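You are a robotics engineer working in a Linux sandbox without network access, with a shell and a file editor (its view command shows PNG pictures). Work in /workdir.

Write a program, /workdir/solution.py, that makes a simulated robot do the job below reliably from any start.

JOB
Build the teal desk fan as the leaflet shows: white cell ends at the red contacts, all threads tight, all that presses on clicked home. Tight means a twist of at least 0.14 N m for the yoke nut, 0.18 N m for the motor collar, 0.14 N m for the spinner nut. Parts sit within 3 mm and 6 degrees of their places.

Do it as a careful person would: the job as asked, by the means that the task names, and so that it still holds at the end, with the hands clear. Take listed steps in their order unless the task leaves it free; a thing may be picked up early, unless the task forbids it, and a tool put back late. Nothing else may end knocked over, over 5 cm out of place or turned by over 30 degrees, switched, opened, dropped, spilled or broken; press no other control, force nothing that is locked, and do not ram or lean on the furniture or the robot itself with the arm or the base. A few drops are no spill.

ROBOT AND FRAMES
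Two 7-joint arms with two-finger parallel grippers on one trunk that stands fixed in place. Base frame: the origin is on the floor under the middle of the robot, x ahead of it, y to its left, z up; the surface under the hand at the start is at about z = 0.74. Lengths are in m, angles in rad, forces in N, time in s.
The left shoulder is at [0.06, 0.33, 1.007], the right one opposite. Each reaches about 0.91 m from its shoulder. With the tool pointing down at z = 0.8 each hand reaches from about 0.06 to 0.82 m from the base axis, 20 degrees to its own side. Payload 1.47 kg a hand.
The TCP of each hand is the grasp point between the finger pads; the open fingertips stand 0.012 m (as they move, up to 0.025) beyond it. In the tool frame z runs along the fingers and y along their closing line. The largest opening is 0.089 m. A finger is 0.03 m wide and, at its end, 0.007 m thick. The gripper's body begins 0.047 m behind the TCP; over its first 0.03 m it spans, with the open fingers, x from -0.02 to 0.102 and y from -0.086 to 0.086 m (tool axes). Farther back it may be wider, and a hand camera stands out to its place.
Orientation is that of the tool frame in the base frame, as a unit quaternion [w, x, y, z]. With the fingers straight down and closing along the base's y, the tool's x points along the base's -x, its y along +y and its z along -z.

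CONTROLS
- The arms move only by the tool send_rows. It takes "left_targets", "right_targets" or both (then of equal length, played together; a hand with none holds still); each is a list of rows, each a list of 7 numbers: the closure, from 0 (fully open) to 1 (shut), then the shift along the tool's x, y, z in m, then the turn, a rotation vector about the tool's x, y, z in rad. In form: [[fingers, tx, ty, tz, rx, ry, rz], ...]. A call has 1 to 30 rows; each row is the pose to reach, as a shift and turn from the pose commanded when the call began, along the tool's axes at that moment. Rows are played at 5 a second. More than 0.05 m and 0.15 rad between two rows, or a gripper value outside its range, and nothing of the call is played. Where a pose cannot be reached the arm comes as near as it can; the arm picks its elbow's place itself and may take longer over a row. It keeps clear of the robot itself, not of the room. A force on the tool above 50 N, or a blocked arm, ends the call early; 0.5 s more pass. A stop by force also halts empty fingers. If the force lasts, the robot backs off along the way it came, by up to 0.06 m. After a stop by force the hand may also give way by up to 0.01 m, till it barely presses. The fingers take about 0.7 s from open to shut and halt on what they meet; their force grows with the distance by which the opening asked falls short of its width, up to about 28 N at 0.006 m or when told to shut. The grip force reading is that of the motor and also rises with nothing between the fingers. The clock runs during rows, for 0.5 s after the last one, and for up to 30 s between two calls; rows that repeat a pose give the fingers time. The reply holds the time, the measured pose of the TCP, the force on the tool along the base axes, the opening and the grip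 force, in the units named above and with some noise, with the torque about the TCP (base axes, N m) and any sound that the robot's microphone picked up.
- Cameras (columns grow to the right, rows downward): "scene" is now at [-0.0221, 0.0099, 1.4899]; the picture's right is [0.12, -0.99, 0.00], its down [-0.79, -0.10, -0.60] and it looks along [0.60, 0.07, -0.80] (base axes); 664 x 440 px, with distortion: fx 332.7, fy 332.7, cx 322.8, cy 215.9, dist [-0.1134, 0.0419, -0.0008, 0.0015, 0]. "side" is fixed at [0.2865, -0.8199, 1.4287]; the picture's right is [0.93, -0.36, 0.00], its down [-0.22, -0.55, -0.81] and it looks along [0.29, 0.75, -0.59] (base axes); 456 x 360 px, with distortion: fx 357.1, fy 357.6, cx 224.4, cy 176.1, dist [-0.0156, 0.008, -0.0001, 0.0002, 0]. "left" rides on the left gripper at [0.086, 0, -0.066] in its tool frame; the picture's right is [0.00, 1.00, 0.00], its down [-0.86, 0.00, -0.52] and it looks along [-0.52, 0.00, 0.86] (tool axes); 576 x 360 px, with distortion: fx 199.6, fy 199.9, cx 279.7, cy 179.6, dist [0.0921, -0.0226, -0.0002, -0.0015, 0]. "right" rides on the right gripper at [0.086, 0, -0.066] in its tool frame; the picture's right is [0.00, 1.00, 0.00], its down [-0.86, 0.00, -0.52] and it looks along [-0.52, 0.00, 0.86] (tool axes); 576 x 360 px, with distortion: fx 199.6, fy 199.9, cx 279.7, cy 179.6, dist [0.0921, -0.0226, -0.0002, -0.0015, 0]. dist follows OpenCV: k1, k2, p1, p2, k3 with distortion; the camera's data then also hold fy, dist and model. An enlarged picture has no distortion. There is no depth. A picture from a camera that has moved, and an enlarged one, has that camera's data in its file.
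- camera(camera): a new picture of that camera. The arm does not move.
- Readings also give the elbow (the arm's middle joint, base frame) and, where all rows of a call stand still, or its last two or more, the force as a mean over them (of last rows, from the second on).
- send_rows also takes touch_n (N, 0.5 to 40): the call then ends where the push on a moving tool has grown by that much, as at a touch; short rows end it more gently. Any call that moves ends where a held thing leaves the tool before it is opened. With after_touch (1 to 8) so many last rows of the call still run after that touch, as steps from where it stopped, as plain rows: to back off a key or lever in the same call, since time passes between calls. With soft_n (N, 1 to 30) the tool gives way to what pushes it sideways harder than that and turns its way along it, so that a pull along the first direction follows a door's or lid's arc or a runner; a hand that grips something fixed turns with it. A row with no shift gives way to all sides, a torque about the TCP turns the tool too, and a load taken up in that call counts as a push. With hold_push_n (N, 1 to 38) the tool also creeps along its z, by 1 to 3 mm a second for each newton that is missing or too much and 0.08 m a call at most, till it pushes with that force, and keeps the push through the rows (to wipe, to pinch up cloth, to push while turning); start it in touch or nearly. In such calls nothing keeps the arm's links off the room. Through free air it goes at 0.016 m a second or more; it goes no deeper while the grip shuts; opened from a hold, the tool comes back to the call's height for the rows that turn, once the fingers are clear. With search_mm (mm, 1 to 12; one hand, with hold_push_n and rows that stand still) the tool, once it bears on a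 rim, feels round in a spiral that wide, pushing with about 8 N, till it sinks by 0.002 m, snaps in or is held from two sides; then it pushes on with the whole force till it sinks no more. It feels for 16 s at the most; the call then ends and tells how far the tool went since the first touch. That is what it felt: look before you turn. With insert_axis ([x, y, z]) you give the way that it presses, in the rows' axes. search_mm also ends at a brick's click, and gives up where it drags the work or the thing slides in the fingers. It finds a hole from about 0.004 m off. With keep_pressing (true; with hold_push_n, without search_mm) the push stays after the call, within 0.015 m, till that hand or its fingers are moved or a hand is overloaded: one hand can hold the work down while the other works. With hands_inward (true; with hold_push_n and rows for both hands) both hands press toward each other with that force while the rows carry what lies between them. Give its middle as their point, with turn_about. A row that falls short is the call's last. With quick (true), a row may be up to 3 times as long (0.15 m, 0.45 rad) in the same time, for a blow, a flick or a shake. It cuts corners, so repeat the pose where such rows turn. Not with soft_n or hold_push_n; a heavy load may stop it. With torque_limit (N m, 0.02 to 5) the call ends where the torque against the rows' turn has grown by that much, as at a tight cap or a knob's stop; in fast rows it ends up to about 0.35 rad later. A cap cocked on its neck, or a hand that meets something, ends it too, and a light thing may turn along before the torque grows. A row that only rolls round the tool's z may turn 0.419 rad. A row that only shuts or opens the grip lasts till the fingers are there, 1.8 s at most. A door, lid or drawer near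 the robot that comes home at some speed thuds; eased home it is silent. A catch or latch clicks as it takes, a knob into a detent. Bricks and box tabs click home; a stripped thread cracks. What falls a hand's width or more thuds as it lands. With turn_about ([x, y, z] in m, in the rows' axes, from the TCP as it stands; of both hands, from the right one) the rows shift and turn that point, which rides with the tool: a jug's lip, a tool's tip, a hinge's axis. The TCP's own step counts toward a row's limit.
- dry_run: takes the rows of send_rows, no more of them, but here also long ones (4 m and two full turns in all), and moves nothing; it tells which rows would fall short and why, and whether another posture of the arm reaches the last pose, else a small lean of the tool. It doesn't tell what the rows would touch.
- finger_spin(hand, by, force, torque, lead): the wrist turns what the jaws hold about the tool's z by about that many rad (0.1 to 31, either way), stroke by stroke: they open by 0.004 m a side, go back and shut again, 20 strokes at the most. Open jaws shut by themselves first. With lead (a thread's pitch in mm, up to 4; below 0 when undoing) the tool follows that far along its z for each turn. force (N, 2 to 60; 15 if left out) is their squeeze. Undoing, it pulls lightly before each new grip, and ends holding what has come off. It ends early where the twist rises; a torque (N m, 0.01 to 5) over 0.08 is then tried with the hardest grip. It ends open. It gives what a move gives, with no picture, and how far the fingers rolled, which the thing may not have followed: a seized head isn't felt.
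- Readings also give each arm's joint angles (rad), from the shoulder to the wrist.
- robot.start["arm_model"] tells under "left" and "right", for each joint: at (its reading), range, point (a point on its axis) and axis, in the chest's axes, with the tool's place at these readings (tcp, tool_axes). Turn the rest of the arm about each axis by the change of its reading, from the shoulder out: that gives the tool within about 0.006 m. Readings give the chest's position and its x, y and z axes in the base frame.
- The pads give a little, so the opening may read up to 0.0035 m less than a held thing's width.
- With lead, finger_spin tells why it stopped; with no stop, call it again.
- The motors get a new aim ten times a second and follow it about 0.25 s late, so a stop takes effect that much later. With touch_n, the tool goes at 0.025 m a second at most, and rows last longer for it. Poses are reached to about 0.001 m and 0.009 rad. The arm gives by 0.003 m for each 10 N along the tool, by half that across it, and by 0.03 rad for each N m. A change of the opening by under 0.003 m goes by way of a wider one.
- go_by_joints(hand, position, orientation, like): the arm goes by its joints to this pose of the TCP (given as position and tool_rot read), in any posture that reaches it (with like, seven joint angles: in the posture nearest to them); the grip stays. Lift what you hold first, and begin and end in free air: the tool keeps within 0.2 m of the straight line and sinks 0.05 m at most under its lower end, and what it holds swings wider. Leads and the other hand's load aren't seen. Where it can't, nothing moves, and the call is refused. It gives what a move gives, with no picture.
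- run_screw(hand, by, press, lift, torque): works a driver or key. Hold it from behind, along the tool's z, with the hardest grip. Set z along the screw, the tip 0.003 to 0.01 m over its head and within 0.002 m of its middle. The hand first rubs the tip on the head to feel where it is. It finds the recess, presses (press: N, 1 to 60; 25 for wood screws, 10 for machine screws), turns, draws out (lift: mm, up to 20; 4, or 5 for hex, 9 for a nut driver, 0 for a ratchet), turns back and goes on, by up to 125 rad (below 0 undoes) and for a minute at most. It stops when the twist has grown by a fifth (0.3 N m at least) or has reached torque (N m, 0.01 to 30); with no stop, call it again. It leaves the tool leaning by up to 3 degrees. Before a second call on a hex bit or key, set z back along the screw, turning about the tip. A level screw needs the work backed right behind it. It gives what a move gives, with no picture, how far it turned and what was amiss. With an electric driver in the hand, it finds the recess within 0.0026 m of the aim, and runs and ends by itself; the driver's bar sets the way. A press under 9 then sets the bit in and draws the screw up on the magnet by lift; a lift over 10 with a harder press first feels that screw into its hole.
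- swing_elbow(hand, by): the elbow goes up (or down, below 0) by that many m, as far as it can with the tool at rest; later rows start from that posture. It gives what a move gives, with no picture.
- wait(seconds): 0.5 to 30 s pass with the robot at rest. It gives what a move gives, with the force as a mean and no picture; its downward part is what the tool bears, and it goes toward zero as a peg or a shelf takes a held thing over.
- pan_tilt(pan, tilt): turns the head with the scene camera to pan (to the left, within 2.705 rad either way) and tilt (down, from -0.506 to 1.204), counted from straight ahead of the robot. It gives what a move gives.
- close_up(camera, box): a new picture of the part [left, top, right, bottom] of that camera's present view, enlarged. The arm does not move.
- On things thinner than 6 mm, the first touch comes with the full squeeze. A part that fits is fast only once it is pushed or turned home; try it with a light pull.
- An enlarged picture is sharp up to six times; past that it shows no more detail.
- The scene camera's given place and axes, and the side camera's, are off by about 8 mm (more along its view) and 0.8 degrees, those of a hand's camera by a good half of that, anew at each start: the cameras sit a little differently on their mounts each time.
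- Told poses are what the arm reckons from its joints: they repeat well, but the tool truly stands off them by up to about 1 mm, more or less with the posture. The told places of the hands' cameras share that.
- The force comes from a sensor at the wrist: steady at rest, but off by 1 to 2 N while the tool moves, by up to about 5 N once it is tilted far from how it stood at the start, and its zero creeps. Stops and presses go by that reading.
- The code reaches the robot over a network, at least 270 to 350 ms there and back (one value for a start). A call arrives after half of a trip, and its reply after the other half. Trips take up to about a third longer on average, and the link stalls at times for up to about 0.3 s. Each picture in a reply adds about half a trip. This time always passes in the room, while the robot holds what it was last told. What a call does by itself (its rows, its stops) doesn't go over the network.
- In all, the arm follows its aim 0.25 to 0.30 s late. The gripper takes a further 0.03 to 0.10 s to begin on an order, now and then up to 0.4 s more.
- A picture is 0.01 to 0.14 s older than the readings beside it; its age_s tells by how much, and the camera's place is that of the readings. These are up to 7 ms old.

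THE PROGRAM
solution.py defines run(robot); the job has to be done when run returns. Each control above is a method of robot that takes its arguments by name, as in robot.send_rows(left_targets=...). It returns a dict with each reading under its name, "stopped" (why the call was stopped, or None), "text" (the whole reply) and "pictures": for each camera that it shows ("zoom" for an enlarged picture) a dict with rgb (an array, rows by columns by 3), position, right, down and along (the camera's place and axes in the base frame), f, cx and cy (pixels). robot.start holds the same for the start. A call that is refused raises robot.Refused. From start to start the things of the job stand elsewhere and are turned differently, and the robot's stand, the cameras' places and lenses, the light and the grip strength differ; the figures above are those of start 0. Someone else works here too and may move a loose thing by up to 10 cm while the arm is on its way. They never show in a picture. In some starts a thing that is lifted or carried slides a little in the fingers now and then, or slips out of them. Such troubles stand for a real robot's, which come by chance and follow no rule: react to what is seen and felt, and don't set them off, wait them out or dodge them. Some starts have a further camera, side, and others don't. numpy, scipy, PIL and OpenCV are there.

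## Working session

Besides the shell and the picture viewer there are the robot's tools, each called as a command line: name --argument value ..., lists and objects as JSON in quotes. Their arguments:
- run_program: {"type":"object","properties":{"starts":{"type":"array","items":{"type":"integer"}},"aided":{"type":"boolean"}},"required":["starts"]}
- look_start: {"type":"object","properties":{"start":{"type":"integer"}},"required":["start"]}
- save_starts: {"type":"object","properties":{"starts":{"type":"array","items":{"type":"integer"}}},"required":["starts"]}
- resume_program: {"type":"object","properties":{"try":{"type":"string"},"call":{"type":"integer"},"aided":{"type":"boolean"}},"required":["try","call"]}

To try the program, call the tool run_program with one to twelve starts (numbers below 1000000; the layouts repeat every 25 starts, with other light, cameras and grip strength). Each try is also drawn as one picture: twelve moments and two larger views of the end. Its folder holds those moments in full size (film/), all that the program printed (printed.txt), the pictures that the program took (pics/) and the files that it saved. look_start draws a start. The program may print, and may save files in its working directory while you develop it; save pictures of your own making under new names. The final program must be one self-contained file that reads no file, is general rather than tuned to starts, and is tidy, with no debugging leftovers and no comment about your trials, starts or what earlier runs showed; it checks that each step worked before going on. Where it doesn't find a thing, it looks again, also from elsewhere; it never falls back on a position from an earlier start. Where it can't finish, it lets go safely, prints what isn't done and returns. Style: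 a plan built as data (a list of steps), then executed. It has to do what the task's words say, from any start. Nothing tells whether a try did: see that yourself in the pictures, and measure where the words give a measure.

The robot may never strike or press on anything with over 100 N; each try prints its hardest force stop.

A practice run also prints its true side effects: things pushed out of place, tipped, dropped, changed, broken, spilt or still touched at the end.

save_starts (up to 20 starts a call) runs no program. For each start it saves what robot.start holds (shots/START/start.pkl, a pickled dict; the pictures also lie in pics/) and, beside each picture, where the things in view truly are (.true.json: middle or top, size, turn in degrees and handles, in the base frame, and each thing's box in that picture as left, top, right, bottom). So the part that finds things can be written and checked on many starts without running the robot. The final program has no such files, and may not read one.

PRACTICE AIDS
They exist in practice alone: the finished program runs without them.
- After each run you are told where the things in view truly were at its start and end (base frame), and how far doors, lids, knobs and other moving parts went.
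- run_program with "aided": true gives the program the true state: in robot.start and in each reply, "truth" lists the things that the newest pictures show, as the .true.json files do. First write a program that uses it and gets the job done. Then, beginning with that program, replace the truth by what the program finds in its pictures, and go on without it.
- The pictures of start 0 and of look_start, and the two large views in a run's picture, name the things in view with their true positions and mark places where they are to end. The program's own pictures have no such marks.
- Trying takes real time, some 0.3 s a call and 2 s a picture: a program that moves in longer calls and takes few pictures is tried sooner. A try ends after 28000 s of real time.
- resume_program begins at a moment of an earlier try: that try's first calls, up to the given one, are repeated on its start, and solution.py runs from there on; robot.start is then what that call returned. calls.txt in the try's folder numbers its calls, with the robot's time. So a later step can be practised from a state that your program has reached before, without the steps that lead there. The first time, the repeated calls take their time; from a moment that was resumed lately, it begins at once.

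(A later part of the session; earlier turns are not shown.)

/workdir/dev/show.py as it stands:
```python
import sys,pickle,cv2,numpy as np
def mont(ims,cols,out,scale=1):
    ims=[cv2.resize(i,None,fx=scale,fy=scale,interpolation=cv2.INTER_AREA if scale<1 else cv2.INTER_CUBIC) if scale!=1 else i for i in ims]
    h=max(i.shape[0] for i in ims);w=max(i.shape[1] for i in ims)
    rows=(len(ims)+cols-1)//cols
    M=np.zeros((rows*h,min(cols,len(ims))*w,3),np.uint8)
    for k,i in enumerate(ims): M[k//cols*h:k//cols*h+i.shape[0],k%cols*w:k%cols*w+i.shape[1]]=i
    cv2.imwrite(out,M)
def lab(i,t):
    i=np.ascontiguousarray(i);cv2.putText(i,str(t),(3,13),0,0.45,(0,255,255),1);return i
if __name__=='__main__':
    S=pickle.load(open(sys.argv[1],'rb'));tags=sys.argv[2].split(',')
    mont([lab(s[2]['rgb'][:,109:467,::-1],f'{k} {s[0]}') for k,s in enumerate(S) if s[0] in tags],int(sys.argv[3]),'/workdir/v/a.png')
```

```bash
cd /workdir; cat src/world.py src/eyes.py
```

```text
# --------------------------------------------------------------------------
# What is where, and how much room the hands have
# --------------------------------------------------------------------------

STOCK = dict(base=BASE, shell=SHELL, drum=DRUM, grille=GRILLE, yoke=YOKE, impeller=IMPELLER,
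             cell1=CELL, cell2=CELL, rack=RACK, board=BOARD, collar=COLLAR, motor=MOTOR, spinner=SPINNER,
             nut=NUT, knob1=KNOB, knob2=KNOB, cap=CAP, weight1=WEIGHT, weight2=WEIGHT, clip1=CLIP, clip2=CLIP)
FAR = 0.04


@dataclass(eq=False)
class Part:
    name: str
    shape: Shape
    pose: np.ndarray = None
    doubt: float = 0.0
    fitted: bool = False
    pixel: np.ndarray = None
    last_seen: np.ndarray = None
    aslant: bool = False
    unsure: bool = False
    searches: int = 0

    def lose(self, near=None):
        self.last_seen = self.middle if near is None else near
        self.pose = self.pixel = None
        self.fitted = self.aslant = self.unsure = False
        self.searches = 0

    @property
    def middle(self):
        return apply(self.pose, self.shape.middle)


def bounds(shape, T, margin=0.0):
    """The corners of a box round a shape."""
    low, high = shape.corners.min(0) - margin, shape.corners.max(0) + margin
    return apply(T, list(itertools.product(*zip(low, high))))


class World:
    def __init__(self):
        self.parts = {name: Part(name, shape) for name, shape in STOCK.items()}
        self.leaflet = Part("leaflet", LEAFLET, doubt=0.015)
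        self.bench, self.taken = None, []

    def standing(self, but=()):
        """Everything whose place is known."""
        return [part for part in (self.leaflet, *self.parts.values()) if part.pose is not None and part not in but]

    def loose(self):
        return [part for part in self.standing() if not part.fitted and part.shape not in (LEAFLET, RACK)]

    def seen_from_afar(self):
        return [part for part in self.standing() if part.pixel is not None]

    def fan(self):
        return [part for part in self.standing() if part.fitted]

    def move_fan(self, part, T):
        """Notes that the fan stands so that this part of it is at T."""
        change = T @ inv(part.pose)
        for other in self.fan():
            other.pose = change @ other.pose

    def on_rack(self, T):
        """Whether a cell at T overlaps the rack."""
        rack = self.parts["rack"].pose
        axis = apply(T, [(x * MM, 0, 0) for x in (-22, 0, 22)])
        return rack is not None and np.all(np.abs(apply(inv(rack), axis)[:, :2]) < RACK.corners.max(0)[:2], 1).any()

    def places(self, step):
        """A grid over the part of the bench on which things may lie."""
        xy = np.mgrid[-0.39:0.37:step, -0.58:0.58:step].reshape(2, -1).T
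        return apply(self.bench, np.c_[xy, np.zeros(len(xy))])

    def nooks(self, shape, centre, radius, step):
        """Places round a centre for the middle of a part that rests on or against other things."""
        things = self.standing([self.leaflet])
        cloud = np.vstack([apply(thing.pose, thing.shape.cloud) for thing in things])
        heights = np.arange(TABLE_Z + 5 * MM, cloud[:, 2].max() + shape.radius, step)
        places = np.vstack([grid((*centre[:2], height), radius, step) for height in heights])
        return places[np.isfinite(cKDTree(cloud).query(places, distance_upper_bound=shape.radius)[0])]

    def gaps(self, T, boxes, but=(), mirrored=False):
        """How far boxes (in the frame T) are from each thing that is near."""
        back, near = inv(T), {}
        parts = self.standing(but)
        fold = (lambda points: np.c_[points[:, 0], np.abs(points[:, 1]), points[:, 2]]) if mirrored else np.asarray
        rough = box_distance(boxes, fold(apply(back, [part.middle for part in parts])))
        for part, distance in zip(parts, rough):
            if distance < part.shape.radius + FAR:
                near[part] = box_distance(boxes, fold(apply(back @ part.pose, part.shape.cloud))).min() - part.doubt
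        return near

    def room(self, arm, T, gap, but=(), load=None, joints=None):
        """The room round a hand at T, with its arm and what it carries, by thing; None stands for the furniture."""
        near = self.gaps(T, hand_boxes(round(gap, 3)), but, mirrored=True)
        joints = arm.solve(T) if joints is None else joints
        if joints is None:
            return {None: -1.0}
        _, elbow, wrist = arm.links(joints)
        limb, outline = np.linspace(elbow, wrist, 6), hand_corners(T, gap)
        walls = [(BENCH.corners.max(0)[:2] - apply(inv(self.bench), points)[:, :2]).min() - thick
                 for points, thick in ((outline, 0.0), (limb, 0.065))]
        near[None] = min(*walls, limb[:, 2].min() - TABLE_Z - 0.07, outline[:, 2].min() - TABLE_Z + 2 * MM)
        for part in self.standing(but):
            if np.linalg.norm(limb - part.middle, axis=1).min() < part.shape.radius + 0.1:
                cloud = apply(part.pose, part.shape.cloud[::3])
                near[part] = min(near.get(part, FAR), np.linalg.norm(cloud - limb[:, None], axis=2).min() - 0.065)
        if load is not None:
            shape, hold = load
            box = np.array([[shape.corners.min(0), shape.corners.max(0)]])
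            for part, distance in self.gaps(T @ hold, box, but).items():
                near[part] = min(near.get(part, FAR), distance)
            near[None] = min(near[None], bounds(shape, T @ hold)[:, 2].min() - TABLE_Z)
        return near

    def least_room(self, *arguments, **options):
        return min(FAR, *self.room(*arguments, **options).values())

    def free_floor(self, places, but=()):
        """For each place on the bench, how far the nearest thing or edge is."""
        free = (BENCH.corners.max(0)[:2] - np.abs(apply(inv(self.bench), places)[:, :2])).min(1)
        for part in self.standing(but):
            tree = cKDTree(apply(part.pose, part.shape.cloud)[:, :2])
            free = np.minimum(free, tree.query(places[:, :2])[0] - part.doubt)
        for place in self.taken:
            free = np.minimum(free, np.linalg.norm(places - place, axis=1) - 0.05)
        return free


# --------------------------------------------------------------------------
# Looking: the survey of the bench, close looks, and the hand cameras' mounts
# --------------------------------------------------------------------------

LIKELY = 0.55
AGREED = 0.5
MOUNT_SPREAD = (5 * MM, 5 * MM, 8 * MM, 0.012, 0.012, 0.012)


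def plausibility(sight):
    """Where it fits about as well either way, a part is taken to stand upright."""
    return sight.score - 0.05 * toppled(sight.pose)


class Eyes:
    def __init__(self, robot, world):
        self.robot, self.world = robot, world
        self.scene = Camera(robot, "scene")
        self.survey_view, self.landmarks = None, []

    def find_bench(self):
        """Finds the leaflet and, by it, the bench."""
        self.robot.pan_tilt(pan=0.0, tilt=0.9)
        picture = self.scene.photo()
        start = search(LEAFLET, picture, grid((0.85, 0, TABLE_Z), 0.25, 0.01), yaws=(-0.05, 0, 0.05), keep=1)[0]
        self.world.leaflet.pose = fit(LEAFLET, [picture], start, on_level(LEAFLET), 0.02).pose
        picture.screen(LEAFLET, self.world.leaflet.pose)
        places = grid(apply(self.world.leaflet.pose, (-0.22, 0, 0)), 0.1, 0.01)
        start = search(BENCH, picture, places, yaws=(-0.02, 0, 0.02), keep=1)[0]
        self.world.bench = fit(BENCH, [picture], start, on_level(BENCH), 0.02).pose

    def check_leaflet(self):
        """Measures the leaflet's place anew, with what has been learnt about the scene camera."""
        leaflet = self.world.leaflet
        picture = self.scene.photo(bounds(LEAFLET, leaflet.pose, 0.03))
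        sight = fit(LEAFLET, [picture], leaflet.pose, on_level(LEAFLET), 0.015)
        trace("leaflet", "", sight.agreement, sight.values * 1000, sight, picture, LEAFLET)
        leaflet.pose, leaflet.doubt = sight.pose, 3 * MM

    def overview(self):
        """The whole bench as the scene camera shows it."""
        corners = [[(x + i, y + k, z) for i in (0, 0.42) for k in (0, 0.42) for z in (0, 0.03)]
                   for x in (-0.42, -0.02) for y in (-0.6, -0.21, 0.18)]
        tiles = [self.scene.enlarge(apply(self.world.bench, tile)) for tile in corners]
        return Picture(mosaic(tiles), self.scene.correction, self.scene.cast)

    def survey(self):
        """Looks over the whole bench for all parts."""
        picture = self.overview()
        self.survey_view = picture.view()
        self.sort_out(picture, list(self.world.parts.values()), self.world.places, 0.012)
        for part in self.world.standing([self.world.leaflet]):
            part.pixel = picture.project(part.middle)

    def candidates(self, part, picture, places):
        """What could be a lost part that lies any way on the mat, best first."""
        view = picture.view()
        for other in self.world.standing():
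            view.screen(other.shape, other.pose)
        sights = [sight for rest in rests(part.shape) for sight in sightings(part.shape, view, places, rest, 3)]
        return sorted(sights, key=lambda sight: -plausibility(sight))

    def on_mat(self, part, pictures, centre, radius):
        """Looks in two pictures for a lost part on the mat; tells whether both show it in the same place."""
        for sight in self.candidates(part, pictures[0], grid(centre, radius, 1.5 * coarseness(part.shape)))[:3]:
            trace("on mat", part.name, sight.score, apply(sight.pose, part.shape.middle), tilt_of(sight.pose), sight, pictures[0], part.shape)
            if sight.score > LIKELY + 0.05:
                part.pose, part.doubt = sight.pose, 2 * MM
                other = self.spot(part, pictures[1], 6 * MM)
                if other.score > LIKELY + 0.05 and norm(apply(other.pose, part.shape.middle) - part.middle) < 2.5 * MM:
                    return True
                part.pose = None
        return False

    def on_things(self, part, pictures, centre, radius):
        """Looks in two pictures for a lost part that rests on other things; tells whether they show it."""
        shape, views = part.shape, [picture.view(cluttered=True) for picture in pictures]
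        for other, view in itertools.product(self.world.standing(), views):
            view.screen(other.shape, other.pose)
        tolerance = max(shape.radius / 8, 2 * MM)
        places = self.world.nooks(shape, centre, radius, 1.5 * tolerance)
        twins = [other.middle for other in self.world.standing() if other.shape is shape]
        for twin in twins:
            places = places[np.linalg.norm(places - twin, axis=1) > 0.012]
        for sight in search_freely(shape, views, places, tolerance):
            middle = apply(sight.pose, shape.middle)
            trace("on things", part.name, sight.score, sight.agreement, sight.share, middle, tilt_of(sight.pose), sight, views[0], shape)
            if sight.score < LIKELY + 0.1:
                break
            if all(norm(middle - twin) > 0.01 for twin in twins):
                part.pose, part.doubt, part.aslant = sight.pose, MM, True
                return True
        return False

    def sort_out(self, picture, wanted, places, doubt):
        """Gives the wanted parts the likeliest of what the picture shows, the large ones first."""
        picture.screen(LEAFLET, self.world.leaflet.pose)
        large = [part for part in wanted if part.shape.radius > 0.05 or part.shape in (CELL, RACK)]
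        for group in [[part] for part in large] + [[part for part in wanted if part not in large]]:
            seen = {shape: sightings(shape, picture, places(1.5 * coarseness(shape)), keep=2 + 4 * (len(group) > 1))
                    for shape in {part.shape for part in group}}
            while group:
                rated = [(score(part.shape, picture, sight), part, sight) for part in group for sight in seen[part.shape]]
                value, part, sight = max(rated, key=lambda item: item[0], default=(0, None, None))
                if value < (0.4 if part and part.shape is CELL else LIKELY):
                    break
                part.pose, part.doubt = sight.pose, doubt
                picture.screen(part.shape, part.pose)
                group = [other for other in group if other is not part]
                trace("seen", part.name, value, sight, picture, part.shape)
        for part in wanted:
            if part.shape is CELL and part.pose is not None and self.world.on_rack(part.pose):
                ray = picture.camera[:3, 3] - part.middle
                part.pose, part.aslant = shifted(part.pose, ray * RACK_FLOOR / ray[2]), True

    def settle(self, part, T, doubt=0.0):
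        """Notes a well measured pose, and corrects by it what only the scene camera has seen."""
        moved = part.pose is None or norm(T[:2, 3] - part.pose[:2, 3]) > 2 * part.doubt + 5 * MM
        part.pose, part.doubt = T, doubt
        pixel, part.pixel = part.pixel, None
        if pixel is None or moved:
            return
        self.landmarks.append((pixel, part.middle))
        pixels, points = (np.array(x) for x in zip(*self.landmarks))
        view = self.survey_view

        def misses(x):
            seen = view.pixels(apply(inv(view.told @ nudge(x)), points))
            return np.r_[(seen - pixels).ravel() / 1.5, x / (0.008, 0.008, 0.012, 0.014, 0.014, 0.014)]

        self.scene.correction = nudge(least_squares(misses, np.zeros(6), loss="soft_l1", x_scale=0.01).x)
        view.camera = view.told @ self.scene.correction
        for other in self.world.standing():
            if other.pixel is not None:
                ray = view.camera[:3, :3] @ np.r_[(other.pixel - view.centre) / view.f, 1]
                middle = view.camera[:3, 3] + ray * (other.middle[2] - view.camera[2, 3]) / ray[2]
                other.pose = shifted(other.pose, middle - other.middle)
                other.doubt = min(other.doubt, 2 * MM + 0.02 * np.linalg.norm(points - middle, axis=1).min())

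    def among_others(self, part, picture):
        """The picture, with the well known things near a part noted in it."""
        view = picture.view(cluttered=part.aslant)
        for other in self.world.standing([part]):
            if other.doubt < 5 * MM and other.shape is not RACK and norm(other.middle - part.middle) < 0.25:
                view.screen(other.shape, other.pose)
        return view

    def spot(self, part, picture, radius, any_way=False):
        """Finds a loose part within radius of where it is thought to lie."""
        view, shape = self.among_others(part, picture), part.shape
        centre = np.r_[part.middle[:2], TABLE_Z]
        places = grid(centre, radius, 1.5 * coarseness(shape))
        ways = rests(shape) if any_way else [shifted(part.pose, -centre)]
        poses = [T for rest in ways for T in search(shape, view, places, rest, keep=2 + 2 * (radius > 0.04))]
        sight = max((polish(shape, view, T) for T in poses), key=plausibility)
        trace("spot", part.name, sight.score, sight, view, shape)
        return sight

    def locate(self, part, picture, start=None):
        """Fits a fitted part's place on its level, where the other parts of the fan may hide it."""
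        view, shape, start = picture.view(), part.shape, part.pose if start is None else start
        for other in self.world.fan():
            if other is not part:
                view.screen(other.shape, other.pose)
        sight = fit_widely(shape, view, start, on_level(shape, 2 * MM, 0.025))
        if sight.agreement < AGREED:
            wider = fit_widely(shape, view, start, on_level(shape, 4 * MM, 0.07))
            sight = max(sight, fit_widely(shape, view, wider.pose, on_level(shape, MM, 0.01)), key=lambda one: one.agreement)
        if sight.doubt[5] > 0.008:
            sight.pose[:3, :3] = start[:3, :3]
        trace("locate", part.name, sight.agreement, sight.share, twist(inv(part.pose) @ sight.pose) * 1000, sight.doubt[5] * 1000, sight, view, shape)
        return sight

    def find_fan(self):
        """Finds the fan with the scene camera."""
        shell = self.world.parts["shell"]
        part = shell if shell.fitted else self.world.parts["base"]
        picture, centre = self.overview(), np.r_[part.middle[:2], TABLE_Z]
        for other in self.world.loose():
            picture.screen(other.shape, other.pose)
        places = grid(centre, 0.12, 1.5 * coarseness(part.shape))
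        poses = search(part.shape, picture, places, shifted(part.pose, -centre), np.linspace(-0.6, 0.6, 9), 4)
        sight = max((polish(part.shape, picture, T) for T in poses), key=lambda result: result.score)
        trace("fan", part.name, sight.score, twist(inv(part.pose) @ sight.pose) * 1000, sight, picture, part.shape)
        if sight.score > 0.4:
            self.world.move_fan(part, sight.pose)

    def triangulate(self, part, pictures):
        """Fits the height and slant of a part, too, from pictures taken at different places."""
        views, shape = [self.among_others(part, picture) for picture in pictures], part.shape
        frame = part.pose @ pose(shape.middle)
        ray = views[0].camera[:3, 3] - part.middle
        starts = [shifted(frame @ pose(rotvec=(0, pitch, 0)) @ pose(-shape.middle), ray / ray[2] * rise)
                  for pitch in (-0.2, 0, 0.2) for rise in (-6 * MM, 0, 6 * MM)]
        sight = max((fit_freely(shape, views, T, 3 * MM) for T in starts), key=lambda result: result.agreement)
        trace("triangulate", part.name, sight.agreement, sight.pose[:3, 3] * 1000, tilt_of(sight.pose), sight, views[0], shape)
        return sight

    def glance(self, picture, parts, radius=0.0):
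        """Improves the places of those of the parts that a picture shows well."""
        for part in parts:
            in_view = picture.shows(picture.project(bounds(part.shape, part.pose))).all()
            if in_view and picture.grain(part.middle) < 1.3 * MM:
                sight = self.spot(part, picture, max(radius, 1.5 * part.doubt + 4 * MM))
                if sight.score > 0.7 and sight.share > 0.8:
                    self.settle(part, sight.pose, 1.5 * MM)

    def calibrate(self, arm, part, pictures):
        """Works out how a hand's camera sits from pictures of one part taken from several sides."""
        sights = [self.spot(part, picture, 0.04) for picture in pictures]
        views = [(picture, sight) for picture, sight in zip(pictures, sights) if sight.score > 0.45]
        if len(views) < 3:
            raise Trouble(f"the {arm.side} hand's camera does not show the {part.name}")
        start = views[0][1].pose
        marks = bounds(part.shape, np.eye(4))
        spread = np.array([*on_level(part.shape), *MOUNT_SPREAD])

        def placing(x):
            return [inv(picture.told @ nudge(x[6:])) @ start @ nudge(x[:6]) for picture, _ in views]

        def misses(x):
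            return np.concatenate([x] + [(picture.pixels(apply(place, marks)) - picture.project(apply(sight.pose, marks))).ravel() / 8
                                         for (picture, sight), place in zip(views, placing(x * spread))])

        rough = least_squares(misses, np.zeros(12), loss="soft_l1").x * spread
        pictures = [picture for picture, _ in views]
        sight_line = np.mean([apply(place, part.shape.middle) for place in placing(rough)], 0)
        guesses = [rough + np.r_[np.zeros(6), sight_line / norm(sight_line) * depth * MM, 0, 0, 0] for depth in range(-12, 13, 3)]
        for _ in range(2):
            results = [(adjust(part.shape, pictures, lambda x: placing(guess + x), spread, 2.5 * MM), guess) for guess in guesses]
            result, guess = max(results, key=lambda item: item[0].agreement)
            agreement, values = result.agreement, guess + result.values
            guesses = [values]
        trace("calibrate", arm.side, agreement, values[6:] * 1000)
        if agreement < 0.4:
            raise Trouble(f"the pictures of the {part.name} do not agree with each other")
        arm.camera.correction, arm.calibrated = nudge(values[6:]), True
        self.settle(part, start @ nudge(values[:6]))
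```

```bash
cd /workdir; cat src/arm.py dev/sim.py
```

```text
# --------------------------------------------------------------------------
# The arms: kinematics, the hand's bulk, moves and cameras
# --------------------------------------------------------------------------

OPEN = 0.0889
DOWN = np.diag([1.0, -1.0, -1.0, 1.0])
UPPER_ARM, FOREARM, WRIST = (0.0525, 0.293), (-0.0775, 0.3425), (-0.076, 0.2469)
STRETCH = 0.6465
ROLL_LIMIT = 2.9


class Trouble(Exception):
    """Something did not go as planned; the step is looked at afresh."""


def fingertip(gap):
    """How far the fingertips stand beyond the TCP."""
    return math.sqrt(0.055 ** 2 - (0.035465 - (OPEN - gap) / 2) ** 2) - 0.030039


def tool_down(x, y, z, yaw=0.0, lean=0.0):
    """A tool pose with the camera on the side of yaw, and the fingers leaning that way."""
    return flat(x, y, z, yaw) @ pose(rotvec=(0, -lean, 0)) @ DOWN


def heading_of(T):
    """The side on which a tool's camera is."""
    return math.atan2(T[0, 1], -T[1, 1])


def lean_of(T):
    return math.atan2(T[2, 0], -T[2, 2])


def backed(T, distance):
    return T @ pose((0, 0, -distance))


@functools.lru_cache(maxsize=None)
def hand_boxes(gap):
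    """Lowest and highest corners of boxes that hold the half of the hand on the tool's +y side."""
    pad, tip = gap / 2 / MM, fingertip(gap) / MM
    fingers = [(-15.5, pad, tip - deep, 15.5, pad + thick, tip - shallow)
               for shallow, deep, thick in ((0, 6, 8), (6, 14, 11), (14, 26, 16), (26, 40, 23), (40, 75, 36))]
    body = [(-20, 0, -80, 20, pad + 41, -47), (-40, 0, -160, 40, 60, -77), (-62, 0, -125, 0, 24, -74),
            (60, 0, -95, 106, 26, -47), (0, 0, -160, 112, 28, -80), (-48, 0, -260, 48, 48, -150)]
    return np.array(fingers + body).reshape(-1, 2, 3) * MM


def hand_corners(T, gap):
    corners = np.array([box[pick, [0, 1, 2]] for box in hand_boxes(round(gap, 3))
                        for pick in itertools.product((0, 1), repeat=3)])
    return apply(T, np.vstack([corners, corners * [1, -1, 1]]))


def box_distance(boxes, points):
    """For each point its distance from the nearest box; below 0 inside."""
    beyond = np.maximum(boxes[:, 0] - points[:, None], points[:, None] - boxes[:, 1])
    return (np.linalg.norm(np.maximum(beyond, 0), axis=2) + np.minimum(beyond.max(2), 0)).min(1)


@functools.lru_cache(maxsize=None)
def fingers_shape(gap):
    """The fingers as the hand's camera sees them."""
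    return Shape(360, *(Solid(oblong(32, (high[1] - low[1]) / MM, 0, k * (high[1] + low[1]) / 2 / MM),
                              low[2] / MM, high[2] / MM) for low, high in hand_boxes(gap)[:5] for k in BOTH))


class Camera:
    """One of the robot's cameras, with what has been learnt about how it sits."""

    def __init__(self, robot, name):
        self.robot, self.name = robot, name
        self.lens = robot.start["pictures"][name]
        self.cast = colour_cast(self.lens["rgb"])
        self.place = Picture(self.lens).told
        self.correction = np.eye(4)
        self.size = np.array(self.lens["rgb"].shape[1::-1])

    def box(self, points):
        """The part of the present view that holds the points."""
        local = apply(inv(self.place @ self.correction), points)
        xy = np.clip(local[:, :2] / np.maximum(local[:, 2:], 0.01), -1.5, 1.5)
        square = np.sum(xy ** 2, 1, keepdims=True)
        k1, k2 = self.lens.get("dist", (0, 0))[:2]
        pixels = self.lens["f"] * xy * (1 + k1 * square + k2 * square ** 2) + [self.lens["cx"], self.lens["cy"]]
        half = np.clip(np.ptp(np.clip(pixels, 0, self.size), axis=0) / 2, self.size / 12, self.size / 2)
        middle = np.clip((np.clip(pixels, 0, self.size).min(0) + np.clip(pixels, 0, self.size).max(0)) / 2,
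                         half, self.size - half)
        return [int(x) for x in (*(middle - half), *(middle + half))]

    def enlarge(self, points=None):
        box = [0, 0, *map(int, self.size)] if points is None else self.box(points)
        return self.robot.close_up(camera=self.name, box=box)["pictures"]["zoom"]

    def photo(self, points=None):
        picture = Picture(self.enlarge(points), self.correction, self.cast)
        self.place = picture.told
        return picture


class Arm:
    """An arm that is kept with its elbow up, and what its hand holds."""

    def __init__(self, robot, side):
        self.robot, self.side = robot, side
        self.sign = 1 if side == "left" else -1
        self.shoulder = np.array([0.06, 0.33 * self.sign, 1.007])
        self.rest = tool_down(0.27, 0.33 * self.sign, 1.22)
        self.camera = Camera(robot, side)
        self.mount, self.sounds = np.eye(4), []
        place = self.camera.place
        self.note(robot.start)
        self.mount = inv(self.pose) @ place
        self.aim, self.closure = self.pose, 0.0
        self.calibrated = False
        self.held, self.hold, self.width = None, None, 0.0
        self.free_force, self.free_torque = self.force, self.torque

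    def tare(self):
        """Notes what the wrist reads in free air, and starts to listen afresh."""
        self.free_force, self.free_torque, self.sounds = self.force, self.torque, []

    @property
    def push(self):
        """How hard the tool presses down."""
        return self.force[2] - self.free_force[2]

    @property
    def twist(self):
        """How hard the tool twists clockwise, seen from above."""
        return self.torque[2] - self.free_torque[2]

    @property
    def clicked(self):
        return self.sounds[-1:] == ["snap"]

    @property
    def eased(self):
        """The aim that takes the push off the tool."""
        return raised(self.aim, (self.pose - self.aim)[2, 3])

    def solve(self, T):
        """The joint angles for a tool pose, or None if it is out of comfortable reach."""
        upper, fore = math.hypot(*UPPER_ARM), math.hypot(*FOREARM)
        z, tcp = T[:3, 2], T[:3, 3] - self.shoulder
        front = np.cross(z, np.cross(UP, tcp))
        forward = front = front / norm(front)
        for _ in range(12):
            wrist = tcp - WRIST[1] * z + WRIST[0] * forward
            span = min(norm(wrist), STRETCH)
            if not 0.16 < norm(wrist) < STRETCH + 0.03 or norm(wrist[:2]) < 0.07:
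                return None
            azimuth, lean = math.atan2(wrist[1], wrist[0]), math.atan2(norm(wrist[:2]), wrist[2])
            q2 = lean - math.acos((upper ** 2 + span ** 2 - fore ** 2) / (2 * upper * span)) - math.atan2(*UPPER_ARM)
            q24 = lean + math.acos((fore ** 2 + span ** 2 - upper ** 2) / (2 * fore * span)) - math.atan2(*FOREARM)
            along = np.array([math.cos(azimuth) * math.sin(q24), math.sin(azimuth) * math.sin(q24), math.cos(q24)])
            before, forward = forward, along - (along @ z) * z + 1e-3 * math.copysign(1, along @ front) * front
            forward = forward / math.copysign(norm(forward), forward @ front)
            if norm(forward - before) < 2e-3:
                break
        else:
            return None
        hinge, across = np.cross(forward, z), np.array([-math.sin(azimuth), math.cos(azimuth), 0])
        q5 = math.atan2(np.cross(across, hinge) @ along, across @ hinge)
        q6 = math.atan2(along @ forward, along @ z)
        q7 = math.atan2(-T[:3, 1] @ forward, T[:3, 0] @ forward)
        if span == STRETCH or abs(q7) > ROLL_LIMIT or q24 - q2 > 3.1 or q6 < -1.5 or abs(q2) > 1.9:
            return None
        return np.array([azimuth, q2, 0, q24 - q2, q5, q6, q7]) * [-self.sign, 1, 1, 1, -self.sign, 1, -self.sign]

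    def links(self, joints):
        """The tool pose for joint angles, and the places of the elbow and the wrist."""
        rolls = [flat(yaw=-self.sign * angle) for angle in joints[::2]]
        bends = [pose(rotvec=(0, angle, 0)) for angle in joints[1::2]]
        upper, fore, hand = (pose((ahead, 0, up)) for ahead, up in (UPPER_ARM, FOREARM, WRIST))
        elbow = pose(self.shoulder) @ rolls[0] @ bends[0] @ rolls[1] @ upper
        wrist = elbow @ bends[1] @ fore
        return wrist @ rolls[2] @ bends[2] @ hand @ rolls[3] @ flat(yaw=math.pi), elbow[:3, 3], wrist[:3, 3]

    def note(self, reply):
        w, *xyz = reply[self.side + "_tool_rot"]
        self.pose = pose(reply[self.side + "_position"], Rotation.from_quat([*xyz, w]).as_rotvec())
        self.camera.place = self.pose @ self.mount
        self.gap = reply[self.side + "_finger_gap"]
        self.force = np.array(reply[self.side + "_wrist_force"])
        self.torque = np.array(reply[self.side + "_wrist_torque"])
        self.joints = np.array(reply[self.side + "_joint angles"])
        for line in reply.get("text", "").splitlines():
            if line.startswith("heard"):
                self.sounds += re.findall("snap|pop|crack", line)
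        return reply

    def follow(self, *legs, step=0.045, roll=0.4, **options):
        """Moves in straight lines. A leg is a tool pose, or an opening of the fingers."""
        rows, last = [], np.zeros(6)
        for leg in legs:
            if np.isscalar(leg):
                self.closure = float(np.clip(1 - leg / OPEN, 0, 1))
                rows.append([self.closure, *last])
                continue
            goal = twist(inv(self.aim) @ leg)
            turn = roll if norm((goal - last)[:5]) < 1e-6 else min(roll, 0.14)
            count = math.ceil(max(norm((goal - last)[:3]) / step, norm((goal - last)[3:]) / turn, 1) - 1e-6)
            rows += [[self.closure, *(last + (goal - last) * (k + 1) / count)] for k in range(count)]
            last = goal
        rows = np.array(rows, float)
        reply = self.note(self.robot.send_rows(**{self.side + "_targets": rows.tolist()}, **options))
        reached = twist(inv(self.aim) @ self.pose)
        if reply["stopped"]:
            way = np.linspace(np.vstack([np.zeros(6), rows[:-1, 1:]]), rows[:, 1:], 50).reshape(-1, 6)
            last = way[np.argmin(np.linalg.norm((way - reached) * (1, 1, 1, 0.05, 0.05, 0.05), axis=1))]
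        self.aim = self.aim @ nudge(last)
        return reply

    def swing(self, T):
        """Goes to a tool pose by the joints, or in rows along the same way where the robot declines that."""
        x, y, z, w = Rotation.from_matrix(T[:3, :3]).as_quat()
        joints = self.solve(T)
        try:
            reply = self.note(self.robot.go_by_joints(
                hand=self.side, position=T[:3, 3].tolist(), orientation=[float(v) for v in (w, x, y, z)],
                like=joints.tolist()))
        except self.robot.Refused:
            trace("REFUSED", self.joints, joints)
            way = np.linspace(self.joints, joints, int(np.abs(joints - self.joints).max() / 0.3) + 2)
            for stop in [self.links(q)[0] for q in way[1:-1]] + [T]:
                reply = self.follow(stop)
                if reply["stopped"]:
                    break
            return reply
        self.aim = self.pose if reply["stopped"] else T
        return reply

    def photo(self, points=None):
        picture = self.camera.photo(points)
        self.pose = picture.told @ inv(self.mount)
        picture.screen(fingers_shape(round(self.gap + 2 * MM, 3)), self.pose)
        return picture
# kinematic simulator of the planning: python sim.py first last [pdrop] [v]
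exec(open('/workdir/dev/ck.py').read())
import glob,types,time,traceback,io,contextlib
VERBOSE='v' in sys.argv
START=pickle.load(open('/workdir/shots/0/start.pkl','rb'))
class FakeRobot:
    start=START
    class Refused(Exception): pass
S=types.SimpleNamespace()
def trace(*a):
    if VERBOSE: print('   ',*[round(x,3) if isinstance(x,float) else x for x in a if not isinstance(x,(Fit,Picture,Shape,types.SimpleNamespace,list))])
def note(*a): S.notes.append(' '.join(map(str,a))); trace('NOTE',*a)
def sight(T,ok=True): return types.SimpleNamespace(pose=T.copy(),score=1.0*ok,agreement=1.0*ok,share=1.0,values=np.zeros(6),doubt=np.zeros(6))
def tw(part): return S.truth.parts[part.name]
def free(t,T,least):
    box=np.array([[t.shape.corners.min(0),t.shape.corners.max(0)]]) 
    t.pose=None
    ok=all(d>least for d in S.truth.gaps(T,box).values()) and (BENCH.corners.max(0)[:2]-abs(apply(inv(S.truth.bench),T[:3,3])[:2])).min()>0.04
    t.pose=T
    return ok
def scatter(t,near,spread,rest,least):
    for k in range(400):
        xy=near[:2]+S.rng.normal(size=2)*spread*(1+k/50)
        if free(t,flat(*xy,TABLE_Z,S.rng.uniform(-3.14,3.14))@rest,least): return
    raise SystemExit('no place')
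def maybe_drop(arm,a,b):
    if arm.held and S.fuse is not None:
        S.fuse-=1
        if S.fuse<0:
            S.fuse=None; t=tw(arm.held); R=rests(t.shape)
            rest=R[0] if S.rng.random()<0.5 else R[S.rng.integers(len(R))]
            scatter(t,a+(b-a)*S.rng.random(),0.04 if t.shape is CELL else 0.012,rest,0.0)
            note('drop',t.name,t.middle[:2].round(2),round(math.degrees(tilt_of(t.pose)))); arm.gap=0.0; S.carried=None
def put(arm,T):
    q=arm.solve(T)
    if q is None: note('UNREACH',S.step,T[:3,3]); q=arm.joints
    arm.pose=arm.aim=T; arm.joints=q
def follow(arm,*legs,**o):
    a=arm.pose[:3,3]
    for leg in legs:
        if np.isscalar(leg):
            arm.closure=float(np.clip(1-leg/OPEN,0,1)); arm.gap=max(leg,S.grasp.width) if leg==0 else leg
        else:
            q=arm.joints; put(arm,leg)
            if np.abs(q-arm.joints).max()>2.0: note('FLIP',S.step,q,arm.joints)
            but=[tw(p) for p in (arm.held,S.grasp and S.grasp.part) if p]
            hit={getattr(k,'name',k):round(v*1000,1) for k,v in S.truth.room(arm,leg,arm.gap,but).items() if v<-1.5*MM and not (k and k.fitted and S.fitting)}
            if hit: note('HIT',S.step,hit)
    S.calls+=1
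    if 'touch_n' not in o and not S.fitting and not np.isscalar(legs[0]): maybe_drop(arm,a,arm.pose[:3,3])
    return dict(stopped=None)
def swing(arm,T):
    a=arm.pose[:3,3]; put(arm,T); S.calls+=1; maybe_drop(arm,a,T[:3,3]); return dict(stopped=None)
Arm.follow,Arm.swing=follow,swing
class NoPic:
    def screen(s,*a): pass
Arm.photo=lambda arm,points=None: NoPic()
class FakeEyes(Eyes):
    def __init__(s,robot,world): s.world=world
    def find_bench(s): s.world.bench=S.truth.bench; s.world.leaflet.pose=S.truth.leaflet.pose
    def check_leaflet(s): s.world.leaflet.doubt=3*MM
    def survey(s):
        for p in s.world.parts.values(): p.pose=tw(p).pose.copy(); p.doubt=0.012; p.pixel=1; p.aslant=tw(p).aslant
    def overview(s): return None
    def candidates(s,part,*a): return [sight(tw(part).pose)]
    def on_mat(s,part,*a): part.pose,part.doubt=tw(part).pose.copy(),2*MM; return True
    def settle(s,part,T,doubt=0.0):
        part.pose,part.doubt,part.pixel=T,doubt,None
        for o in s.world.seen_from_afar(): o.doubt=min(o.doubt,2*MM+0.02*norm(o.middle-part.middle))
    def among_others(s,part,p): S.seen=part; return None
    def spot(s,part,picture,radius,any_way=False):
        t=tw(part)
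        if S.rng.random()<S.pmove and not t.aslant and not toppled(t.pose):
            scatter(t,t.middle,0.04,np.eye(4),0.012); note('move',t.name,t.middle[:2].round(2))
        return sight(t.pose,norm(t.middle-part.middle)<radius+5*MM and (any_way or abs(t.pose[2,2]-part.pose[2,2])<0.3))
    def locate(s,part,picture,start=None): return sight(tw(part).pose)
    def triangulate(s,part,p): return sight(tw(part).pose)
    def glance(s,*a): pass
    def calibrate(s,arm,part,pictures):
        if len(pictures)<3: raise Trouble('too few views')
        arm.calibrated=True; s.settle(part,tw(part).pose.copy())
Eyes=FakeEyes
def fit(shape,pictures,T,*a): return sight(T)
_take,_let,_fetch,_stand=Handler.take,Handler.let_go,Handler.fetch,Handler.stand_up
def take(h,g):
    S.grasp=g; _take(h,g); t=tw(g.part); t.pose=None; t.aslant=False
    S.fuse=S.rng.integers(3) if S.rng.random()<S.pdrop else None
    trace('take',g.part.name,g.arm.side,'lean',round(math.degrees(lean_of(g.tool))),g.tool[:3,3])
def let_go(h,arm,T,*a):
    t=tw(arm.held); t.fitted=arm.held.fitted; A=arm.pose@arm.hold
    if t.fitted: t.pose=T
    else:
        rest=max(rests(t.shape),key=lambda R:R[2,2]*A[2,2]+np.hypot(*R[2,:2])*np.hypot(*A[2,:2])+0.5*(t.shape.period>0)*abs(R[2,:2])@abs(A[2,:2]))
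        t.pose=T if abs(tilt_of(T)-tilt_of(rest))<0.1 else flat(*apply(A,t.shape.middle)[:2],TABLE_Z,S.rng.uniform(-3,3))@rest
    S.fuse=None; _let(h,arm,T,*a); S.fitting=False; S.grasp=None
def fetch(h,part,depth=0): note('fetch',part.name); return _fetch(h,part,depth)
def stand_up(h,part):
    r=_stand(h,part)
    if r: note('stood',part.name)
    return r
Handler.take,Handler.let_go,Handler.fetch,Handler.stand_up=take,let_go,fetch,stand_up
def feel(h,arm): pass
Handler.feel=feel
_sight=Builder.sight_up
def sight_up(b,arm,step):
    r=_sight(b,arm,step); S.fitting=True; S.fuse=None; return r
def press(b,arm,goal,*a): arm.follow(goal); arm.sounds=['snap']; return 0.0
def run_down(b,arm,thread,T):
    arm.follow(arm.aim@flat(yaw=thread.stroke/2),arm.aim@flat(yaw=thread.stroke)); return True
def askew(b,clips): S.fitting=not S.squared; S.squared=True; return 0.05*S.fitting
Builder.sight_up,Builder.press,Builder.run_down,Builder.yoke_askew=sight_up,press,run_down,askew
Builder.__init__,Builder.carry_out=_init,_carry_out
LAY=pickle.load(open('/workdir/dev/layouts.pkl','rb'))
def one(seed,pdrop):
    S.rng=np.random.default_rng(seed); S.notes=[]; S.calls=0; S.fuse=S.grasp=None; S.fitting=S.squared=False; S.pdrop=pdrop; S.pmove=pdrop/3
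    keys=sorted(LAY); lay=LAY[keys[seed%len(keys)]]; w=S.truth=World(); w.bench,w.leaflet.pose,w.leaflet.doubt=lay['bench'],lay['leaflet'],0
    for p in w.parts.values():
        p.pose=lay.get(p.name)
        if p.pose is not None: p.aslant=p.shape is CELL and p.pose[2,3]>TABLE_Z+2*MM
    for p in w.parts.values():
        if p.pose is None: scatter(p,np.array([0.6,-0.3]),0.1,np.eye(4),0.02)
    b=S.b=Builder(FakeRobot()); t=time.time(); out=io.StringIO(); bad=None
    with contextlib.redirect_stdout(sys.stdout if VERBOSE else out):
        try:
            for step in PLAN:
                S.step=step.title; trace('==',step.title)
                if not b.carry_out(step): bad=step.title; break
            b.clear_hands()
        except Exception: bad='CRASH '+traceback.format_exc()[-500:]
    odd=[n for n in S.notes if n[:3].isupper()]
    count=lambda k:sum(n.startswith(k) for n in S.notes)
    print(seed,'layout',keys[seed%len(keys)],'FAIL '+bad if bad else 'ok',f"drops {count('drop')} fetches {count('fetch')} stood {count('stood')} calls {S.calls} cpu {time.time()-t:.0f}",odd[:3] or '',flush=True)
    if bad: print('     ',out.getvalue().splitlines()[-1:],S.notes[-5:],flush=True)
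if __name__=='__main__':
    for seed in range(int(sys.argv[1]),int(sys.argv[2])): one(seed,float(sys.argv[3]))
```

```bash
cd /workdir/dev; cat ck.py build.py hooks.py; python build.py; time python sim.py 0 1 0.0
```

```text
import sys,os,pickle
sys.path.insert(0,'/workdir/dev')
FILES=('geom','shape','parts','picture','detect','arm','world','eyes','grips','handler','builder')
os.makedirs('/tmp/ck',exist_ok=True); os.chdir('/tmp/ck')
for f in FILES: exec(compile(open(f'/workdir/src/{f}.py').read(),f'/workdir/src/{f}.py','exec'))
exec(open('/workdir/dev/hooks.py').read().replace('__CONFIG__','{}'))
from show import mont,lab
def trace(*a): print(*[round(x,3) if isinstance(x,float) else x for x in a if not isinstance(x,(Fit,Picture,Shape))])
def load(path):
    DEV['robot']=None
    b=Builder.__new__(Builder)
    b.__dict__.update(Loader(open('/workdir/runs/'+path,'rb')).load()[0]); DEV['builder']=b
    return b
def loadfit(path):
    d=pickle.load(open('/workdir/runs/'+path,'rb'))
    t=d['told']
    p=Picture(dict(rgb=d['rgb'],position=t[:3,3],right=t[:3,0],down=t[:3,1],along=t[:3,2],f=d['f'],cx=d['centre'][0],cy=d['centre'][1]),inv(t)@d['camera'],d['cast'])
    for n,T in d['screens']:
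        if n: p.screen(globals()[n],T)
        else: p.screen(fingers_shape(round(min(d['arms'],key=lambda a:norm(a[0][:3,3]-T[:3,3]))[1],3)),T)
    return p,d
def draw(im,pic,shape,T,col=(0,255,255),k=1,off=(0,0)):
    ev=EdgeView(shape,pic,inv(pic.camera)@T)
    for p in pic.project(apply(T,ev.points)):
        q=((p-off+0.5)*k-0.5)*16; cv2.circle(im,(int(q[0]),int(q[1])),10,col,-1,cv2.LINE_AA,4)
import sys,re,ast
# build.py [resume=path] [until=N] [extra=file] | final
FILES=('geom','shape','parts','picture','detect','arm','world','eyes','grips','handler','builder')
src=''.join(open(f'/workdir/src/{f}.py').read() for f in FILES)
if sys.argv[1:]==['final']:
    lines=src.split('\n'); drop=set()
    for node in ast.walk(ast.parse(src)):
        if isinstance(node,ast.Expr) and isinstance(node.value,ast.Call) and getattr(node.value.func,'id','')=='trace':
            drop|=set(range(node.lineno-1,node.end_lineno))
    src='\n'.join(l for i,l in enumerate(lines) if i not in drop)
    src=re.sub(r'\n{4,}','\n\n\n',src)
    assert 'trace' not in src and 'CONFIG' not in src
else:
    cfg={k:(int(v) if v.isdigit() else v) for k,v in (a.split('=') for a in sys.argv[1:])}
    if 'resume' in cfg: cfg['resume']='/workdir/runs/'+cfg['resume']
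    src+=open('/workdir/dev/hooks.py').read().replace('__CONFIG__',repr(cfg))
    if 'extra' in cfg: src+=open('/workdir/dev/'+cfg['extra']).read()
compile(src,'solution.py','exec')
open('/workdir/solution.py','w').write(src)


# ---- development only ----
import os, pickle, time, json, traceback
np.set_printoptions(precision=2, suppress=True, linewidth=200)
DEV = dict(calls=0, clock=0.0, n=0, t0=time.time())
CONFIG = __CONFIG__
LOG = open('log.txt', 'w')


def trace(*a):
    pic = next((x for x in a if isinstance(x, Picture)), None)
    sight = next((x for x in a if isinstance(x, Fit)), None)
    shape = next((x for x in a if isinstance(x, Shape)), None)
    tag = ''
    if a[0] == 'VIEWS':
        DEV['n'] += 1
        tag = f"#{DEV['n']}"
        os.makedirs('fits', exist_ok=True)
        for k, p in enumerate(a[-1]):
            cv2.imwrite(f"fits/{DEV['n']:03d}_views_{a[1]}_{k}.jpg", p.rgb[..., ::-1].astype(np.uint8))
        Saver(open(f"fits/{DEV['n']:03d}_views.pkl", 'wb')).dump(
            (DEV['builder'].world, a[1:4], [dict(rgb=p.rgb.astype(np.uint8), told=p.told, camera=p.camera, f=p.f, centre=p.centre, cast=p.cast,
                                                 fingers=inv(p.screens[0][1])) for p in a[-1]]))
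        a = a[:-1]
    if pic is not None and sight is not None and a[0] != 'seen':
        DEV['n'] += 1
        tag = f"#{DEV['n']}"
        os.makedirs('fits', exist_ok=True)
        im = cv2.resize(pic.rgb[..., ::-1].astype(np.uint8), None, fx=1.5, fy=1.5, interpolation=cv2.INTER_CUBIC)
        view = sight.views[0]
        to_camera = inv(pic.camera) @ sight.pose
        if len(view.points):
            good = (np.abs(view.misses(to_camera)) < 1.5 * max(1, 0.25 * MM / view.grain)) & (view.weight > 0)
            for p, ok in zip(pic.pixels(apply(to_camera, view.points)), good):
                q = ((p + 0.5) * 1.5 - 0.5) * 16
                cv2.circle(im, (int(q[0]), int(q[1])), 12, (0, 255, 255) if ok else (255, 0, 255), -1, cv2.LINE_AA, 4)
        cv2.putText(im, f'{tag} {a[0]} {a[1]}', (4, 16), 0, 0.55, (0, 255, 255), 1)
        cv2.imwrite(f"fits/{DEV['n']:03d}_{a[0]}_{a[1]}.jpg", im, [1, 92])
        names = {v: k for k, v in globals().items() if isinstance(v, Shape)}
        pickle.dump(dict(rgb=pic.rgb.astype(np.uint8), told=pic.told, camera=pic.camera, f=pic.f, centre=pic.centre, cast=pic.cast,
                         pose=sight.pose, shape=names.get(shape), call=DEV['calls'],
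                         screens=[(next((n for s, n in names.items() if s.solids is solids), None), inv(b)) for solids, b in pic.screens],
                         arms=[(x.pose, x.gap) for x in DEV['builder'].arms]),
                    open(f"fits/{DEV['n']:03d}.pkl", 'wb'))
    words = [f'{x:.2f}' if isinstance(x, float) else str(x) for x in a if not isinstance(x, (Picture, Fit, Shape))]
    LOG.write(f"[{DEV['calls']} {DEV['clock']:.0f}s] {' '.join(words)} {tag}\n")
    LOG.flush()


class Counted:
    def __init__(self, robot):
        self.robot, self.Refused = robot, robot.Refused
        self.start = robot.start

    def __getattr__(self, name):
        def call(**kw):
            DEV['calls'] += 1
            reply = getattr(self.robot, name)(**kw)
            DEV['clock'] = reply.get('clock', DEV['clock'])
            DEV['reply'] = reply
            with open('replies.txt', 'a') as f:
                f.write(f"[{DEV['calls']}] {name} {({k: v for k, v in kw.items() if 'targets' not in k})} {[(len(v), np.round(v[-1], 4).tolist()) for k, v in kw.items() if 'targets' in k]}\n{reply['text']}\n")
            if reply.get('truth'):
                DEV['truth'] = reply['truth']
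            return reply
        return call


class Saver(pickle.Pickler):
    def persistent_id(self, x):
        if isinstance(x, Counted):
            return 'robot'
        if isinstance(x, Shape):
            return next(k for k, v in globals().items() if v is x)
        if isinstance(x, Step):
            return str(PLAN.index(x))
        if isinstance(x, type) and globals().get(x.__name__) is x:
            return x.__name__
        return None


class Loader(pickle.Unpickler):
    def persistent_load(self, k):
        return DEV['robot'] if k == 'robot' else PLAN[int(k)] if k.isdigit() else globals()[k]


def checkpoint(builder, number):
    view = builder.eyes.survey_view
    if view is not None:
        view.rgb = view.smooth = view.taken = None
        view.clues, view.screens = {}, []
    Saver(open(f'ck_{number}.pkl', 'wb')).dump((builder.__dict__, number, DEV['calls']))
    trace('CHECKPOINT', number, 'call', DEV['calls'], 'real', round(time.time() - DEV['t0']))


_init, _carry_out, _clear = Builder.__init__, Builder.carry_out, Builder.clear_hands


def dev_init(builder, robot):
    _init(builder, robot)
    DEV['builder'], DEV['first'] = builder, 0
    if CONFIG.get('resume'):
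        state, DEV['first'], DEV['calls'] = Loader(open(CONFIG['resume'], 'rb')).load()
        builder.__dict__.update(state)
        DEV['first'] = CONFIG.get('first', DEV['first'])


def dev_carry_out(builder, step):
    number = PLAN.index(step)
    if number < DEV['first']:
        return True
    checkpoint(builder, number)
    if number >= CONFIG.get('until', 99):
        return False
    trace('=== STEP', number, step.title)
    return _carry_out(builder, step)


Builder.__init__, Builder.carry_out = dev_init, dev_carry_out
_run = run


def run(robot):
    DEV['robot'] = Counted(robot)
    if CONFIG.get('resume'):
        DEV['robot'].start = pickle.load(open('/workdir/shots/0/start.pkl', 'rb'))
    try:
        _run(DEV['robot'])
    except Exception:
        print(traceback.format_exc()[-1200:])
    checkpoint(DEV['builder'], 99)
    print('calls', DEV['calls'], 'real', round(time.time() - DEV['t0']), 'cpu', round(time.process_time()))
0 layout 0 ok drops 0 fetches 6 stood 0 calls 358 cpu 17 ['HIT weight {None: np.float64(-2.0)}', 'HIT knob {None: np.float64(-2.0)}']
real	0m18.344s
user	0m17.982s
sys	0m0.124s
```

```bash
cd /workdir/dev; sed -i "s/if hit: note('HIT',S.step,hit)/if hit and o.get('step')!=3*MM: note('HIT',S.step,hit)/; s/round(v\*1000,1) for k,v in S.truth/round(float(v)*1000,1) for k,v in S.truth/" sim.py; (OMP_NUM_THREADS=1 nohup python sim.py 0 24 0.0 > /tmp/sim_a.txt 2>&1 &) ; OMP_NUM_THREADS=1 timeout 560 python sim.py 100 118 0.15 > /tmp/sim_b.txt 2>&1; cat /tmp/sim_a.txt /tmp/sim_b.txt | cut -c1-330
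```

```text
0 layout 0 ok drops 0 fetches 6 stood 0 calls 358 cpu 17 
1 layout 1 ok drops 0 fetches 4 stood 0 calls 329 cpu 16 
2 layout 2 ok drops 0 fetches 9 stood 0 calls 393 cpu 106 
3 layout 3 ok drops 0 fetches 5 stood 0 calls 347 cpu 19 
4 layout 4 ok drops 0 fetches 1 stood 0 calls 304 cpu 17 
5 layout 5 ok drops 0 fetches 6 stood 0 calls 362 cpu 25 
6 layout 6 ok drops 0 fetches 4 stood 0 calls 332 cpu 16 
7 layout 7 ok drops 0 fetches 7 stood 0 calls 359 cpu 31 
8 layout 8 ok drops 0 fetches 5 stood 0 calls 369 cpu 31 
9 layout 9 ok drops 0 fetches 3 stood 0 calls 321 cpu 16 
10 layout 10 ok drops 0 fetches 3 stood 0 calls 326 cpu 22 
11 layout 11 ok drops 0 fetches 5 stood 0 calls 344 cpu 17 
12 layout 12 ok drops 0 fetches 4 stood 0 calls 334 cpu 55 
13 layout 13 ok drops 0 fetches 8 stood 0 calls 372 cpu 31 
14 layout 14 ok drops 0 fetches 6 stood 0 calls 359 cpu 15 
15 layout 15 ok drops 0 fetches 6 stood 0 calls 358 cpu 89 
16 layout 17 ok drops 0 fetches 4 stood 0 calls 329 cpu 14 
17 layout 18 ok drops 0 fetches 4 stood 0 calls 331 cpu 15 
100 layout 4 ok drops 3 fetches 17 stood 0 calls 484 cpu 24 
101 layout 5 ok drops 3 fetches 8 stood 2 calls 438 cpu 29 
102 layout 6 ok drops 1 fetches 4 stood 0 calls 341 cpu 17 
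103 layout 7 FAIL weight drops 1 fetches 1 stood 0 calls 42 cpu 7 
      ['weight: the left arm has no clear way'] ['fetch weight1', 'drop weight1 [0.5  0.46] 0']
104 layout 8 ok drops 4 fetches 8 stood 3 calls 462 cpu 41 
105 layout 9 ok drops 0 fetches 3 stood 0 calls 321 cpu 16 
106 layout 10 ok drops 5 fetches 6 stood 0 calls 371 cpu 24 
107 layout 11 FAIL motor drops 3 fetches 12 stood 0 calls 269 cpu 155 
      ['motor: the motor cannot be reached'] ['fetch motor', 'fetch motor', 'fetch motor', 'fetch motor', 'fetch motor']
108 layout 12 FAIL cap drops 1 fetches 15 stood 0 calls 346 cpu 134 
      ['cap: the cap cannot be reached'] ['fetch cap', 'fetch cap', 'fetch cap', 'fetch cap', 'fetch cap']
109 layout 13 ok drops 7 fetches 9 stood 1 calls 474 cpu 39 
110 layout 14 ok drops 0 fetches 6 stood 0 calls 359 cpu 17 
```

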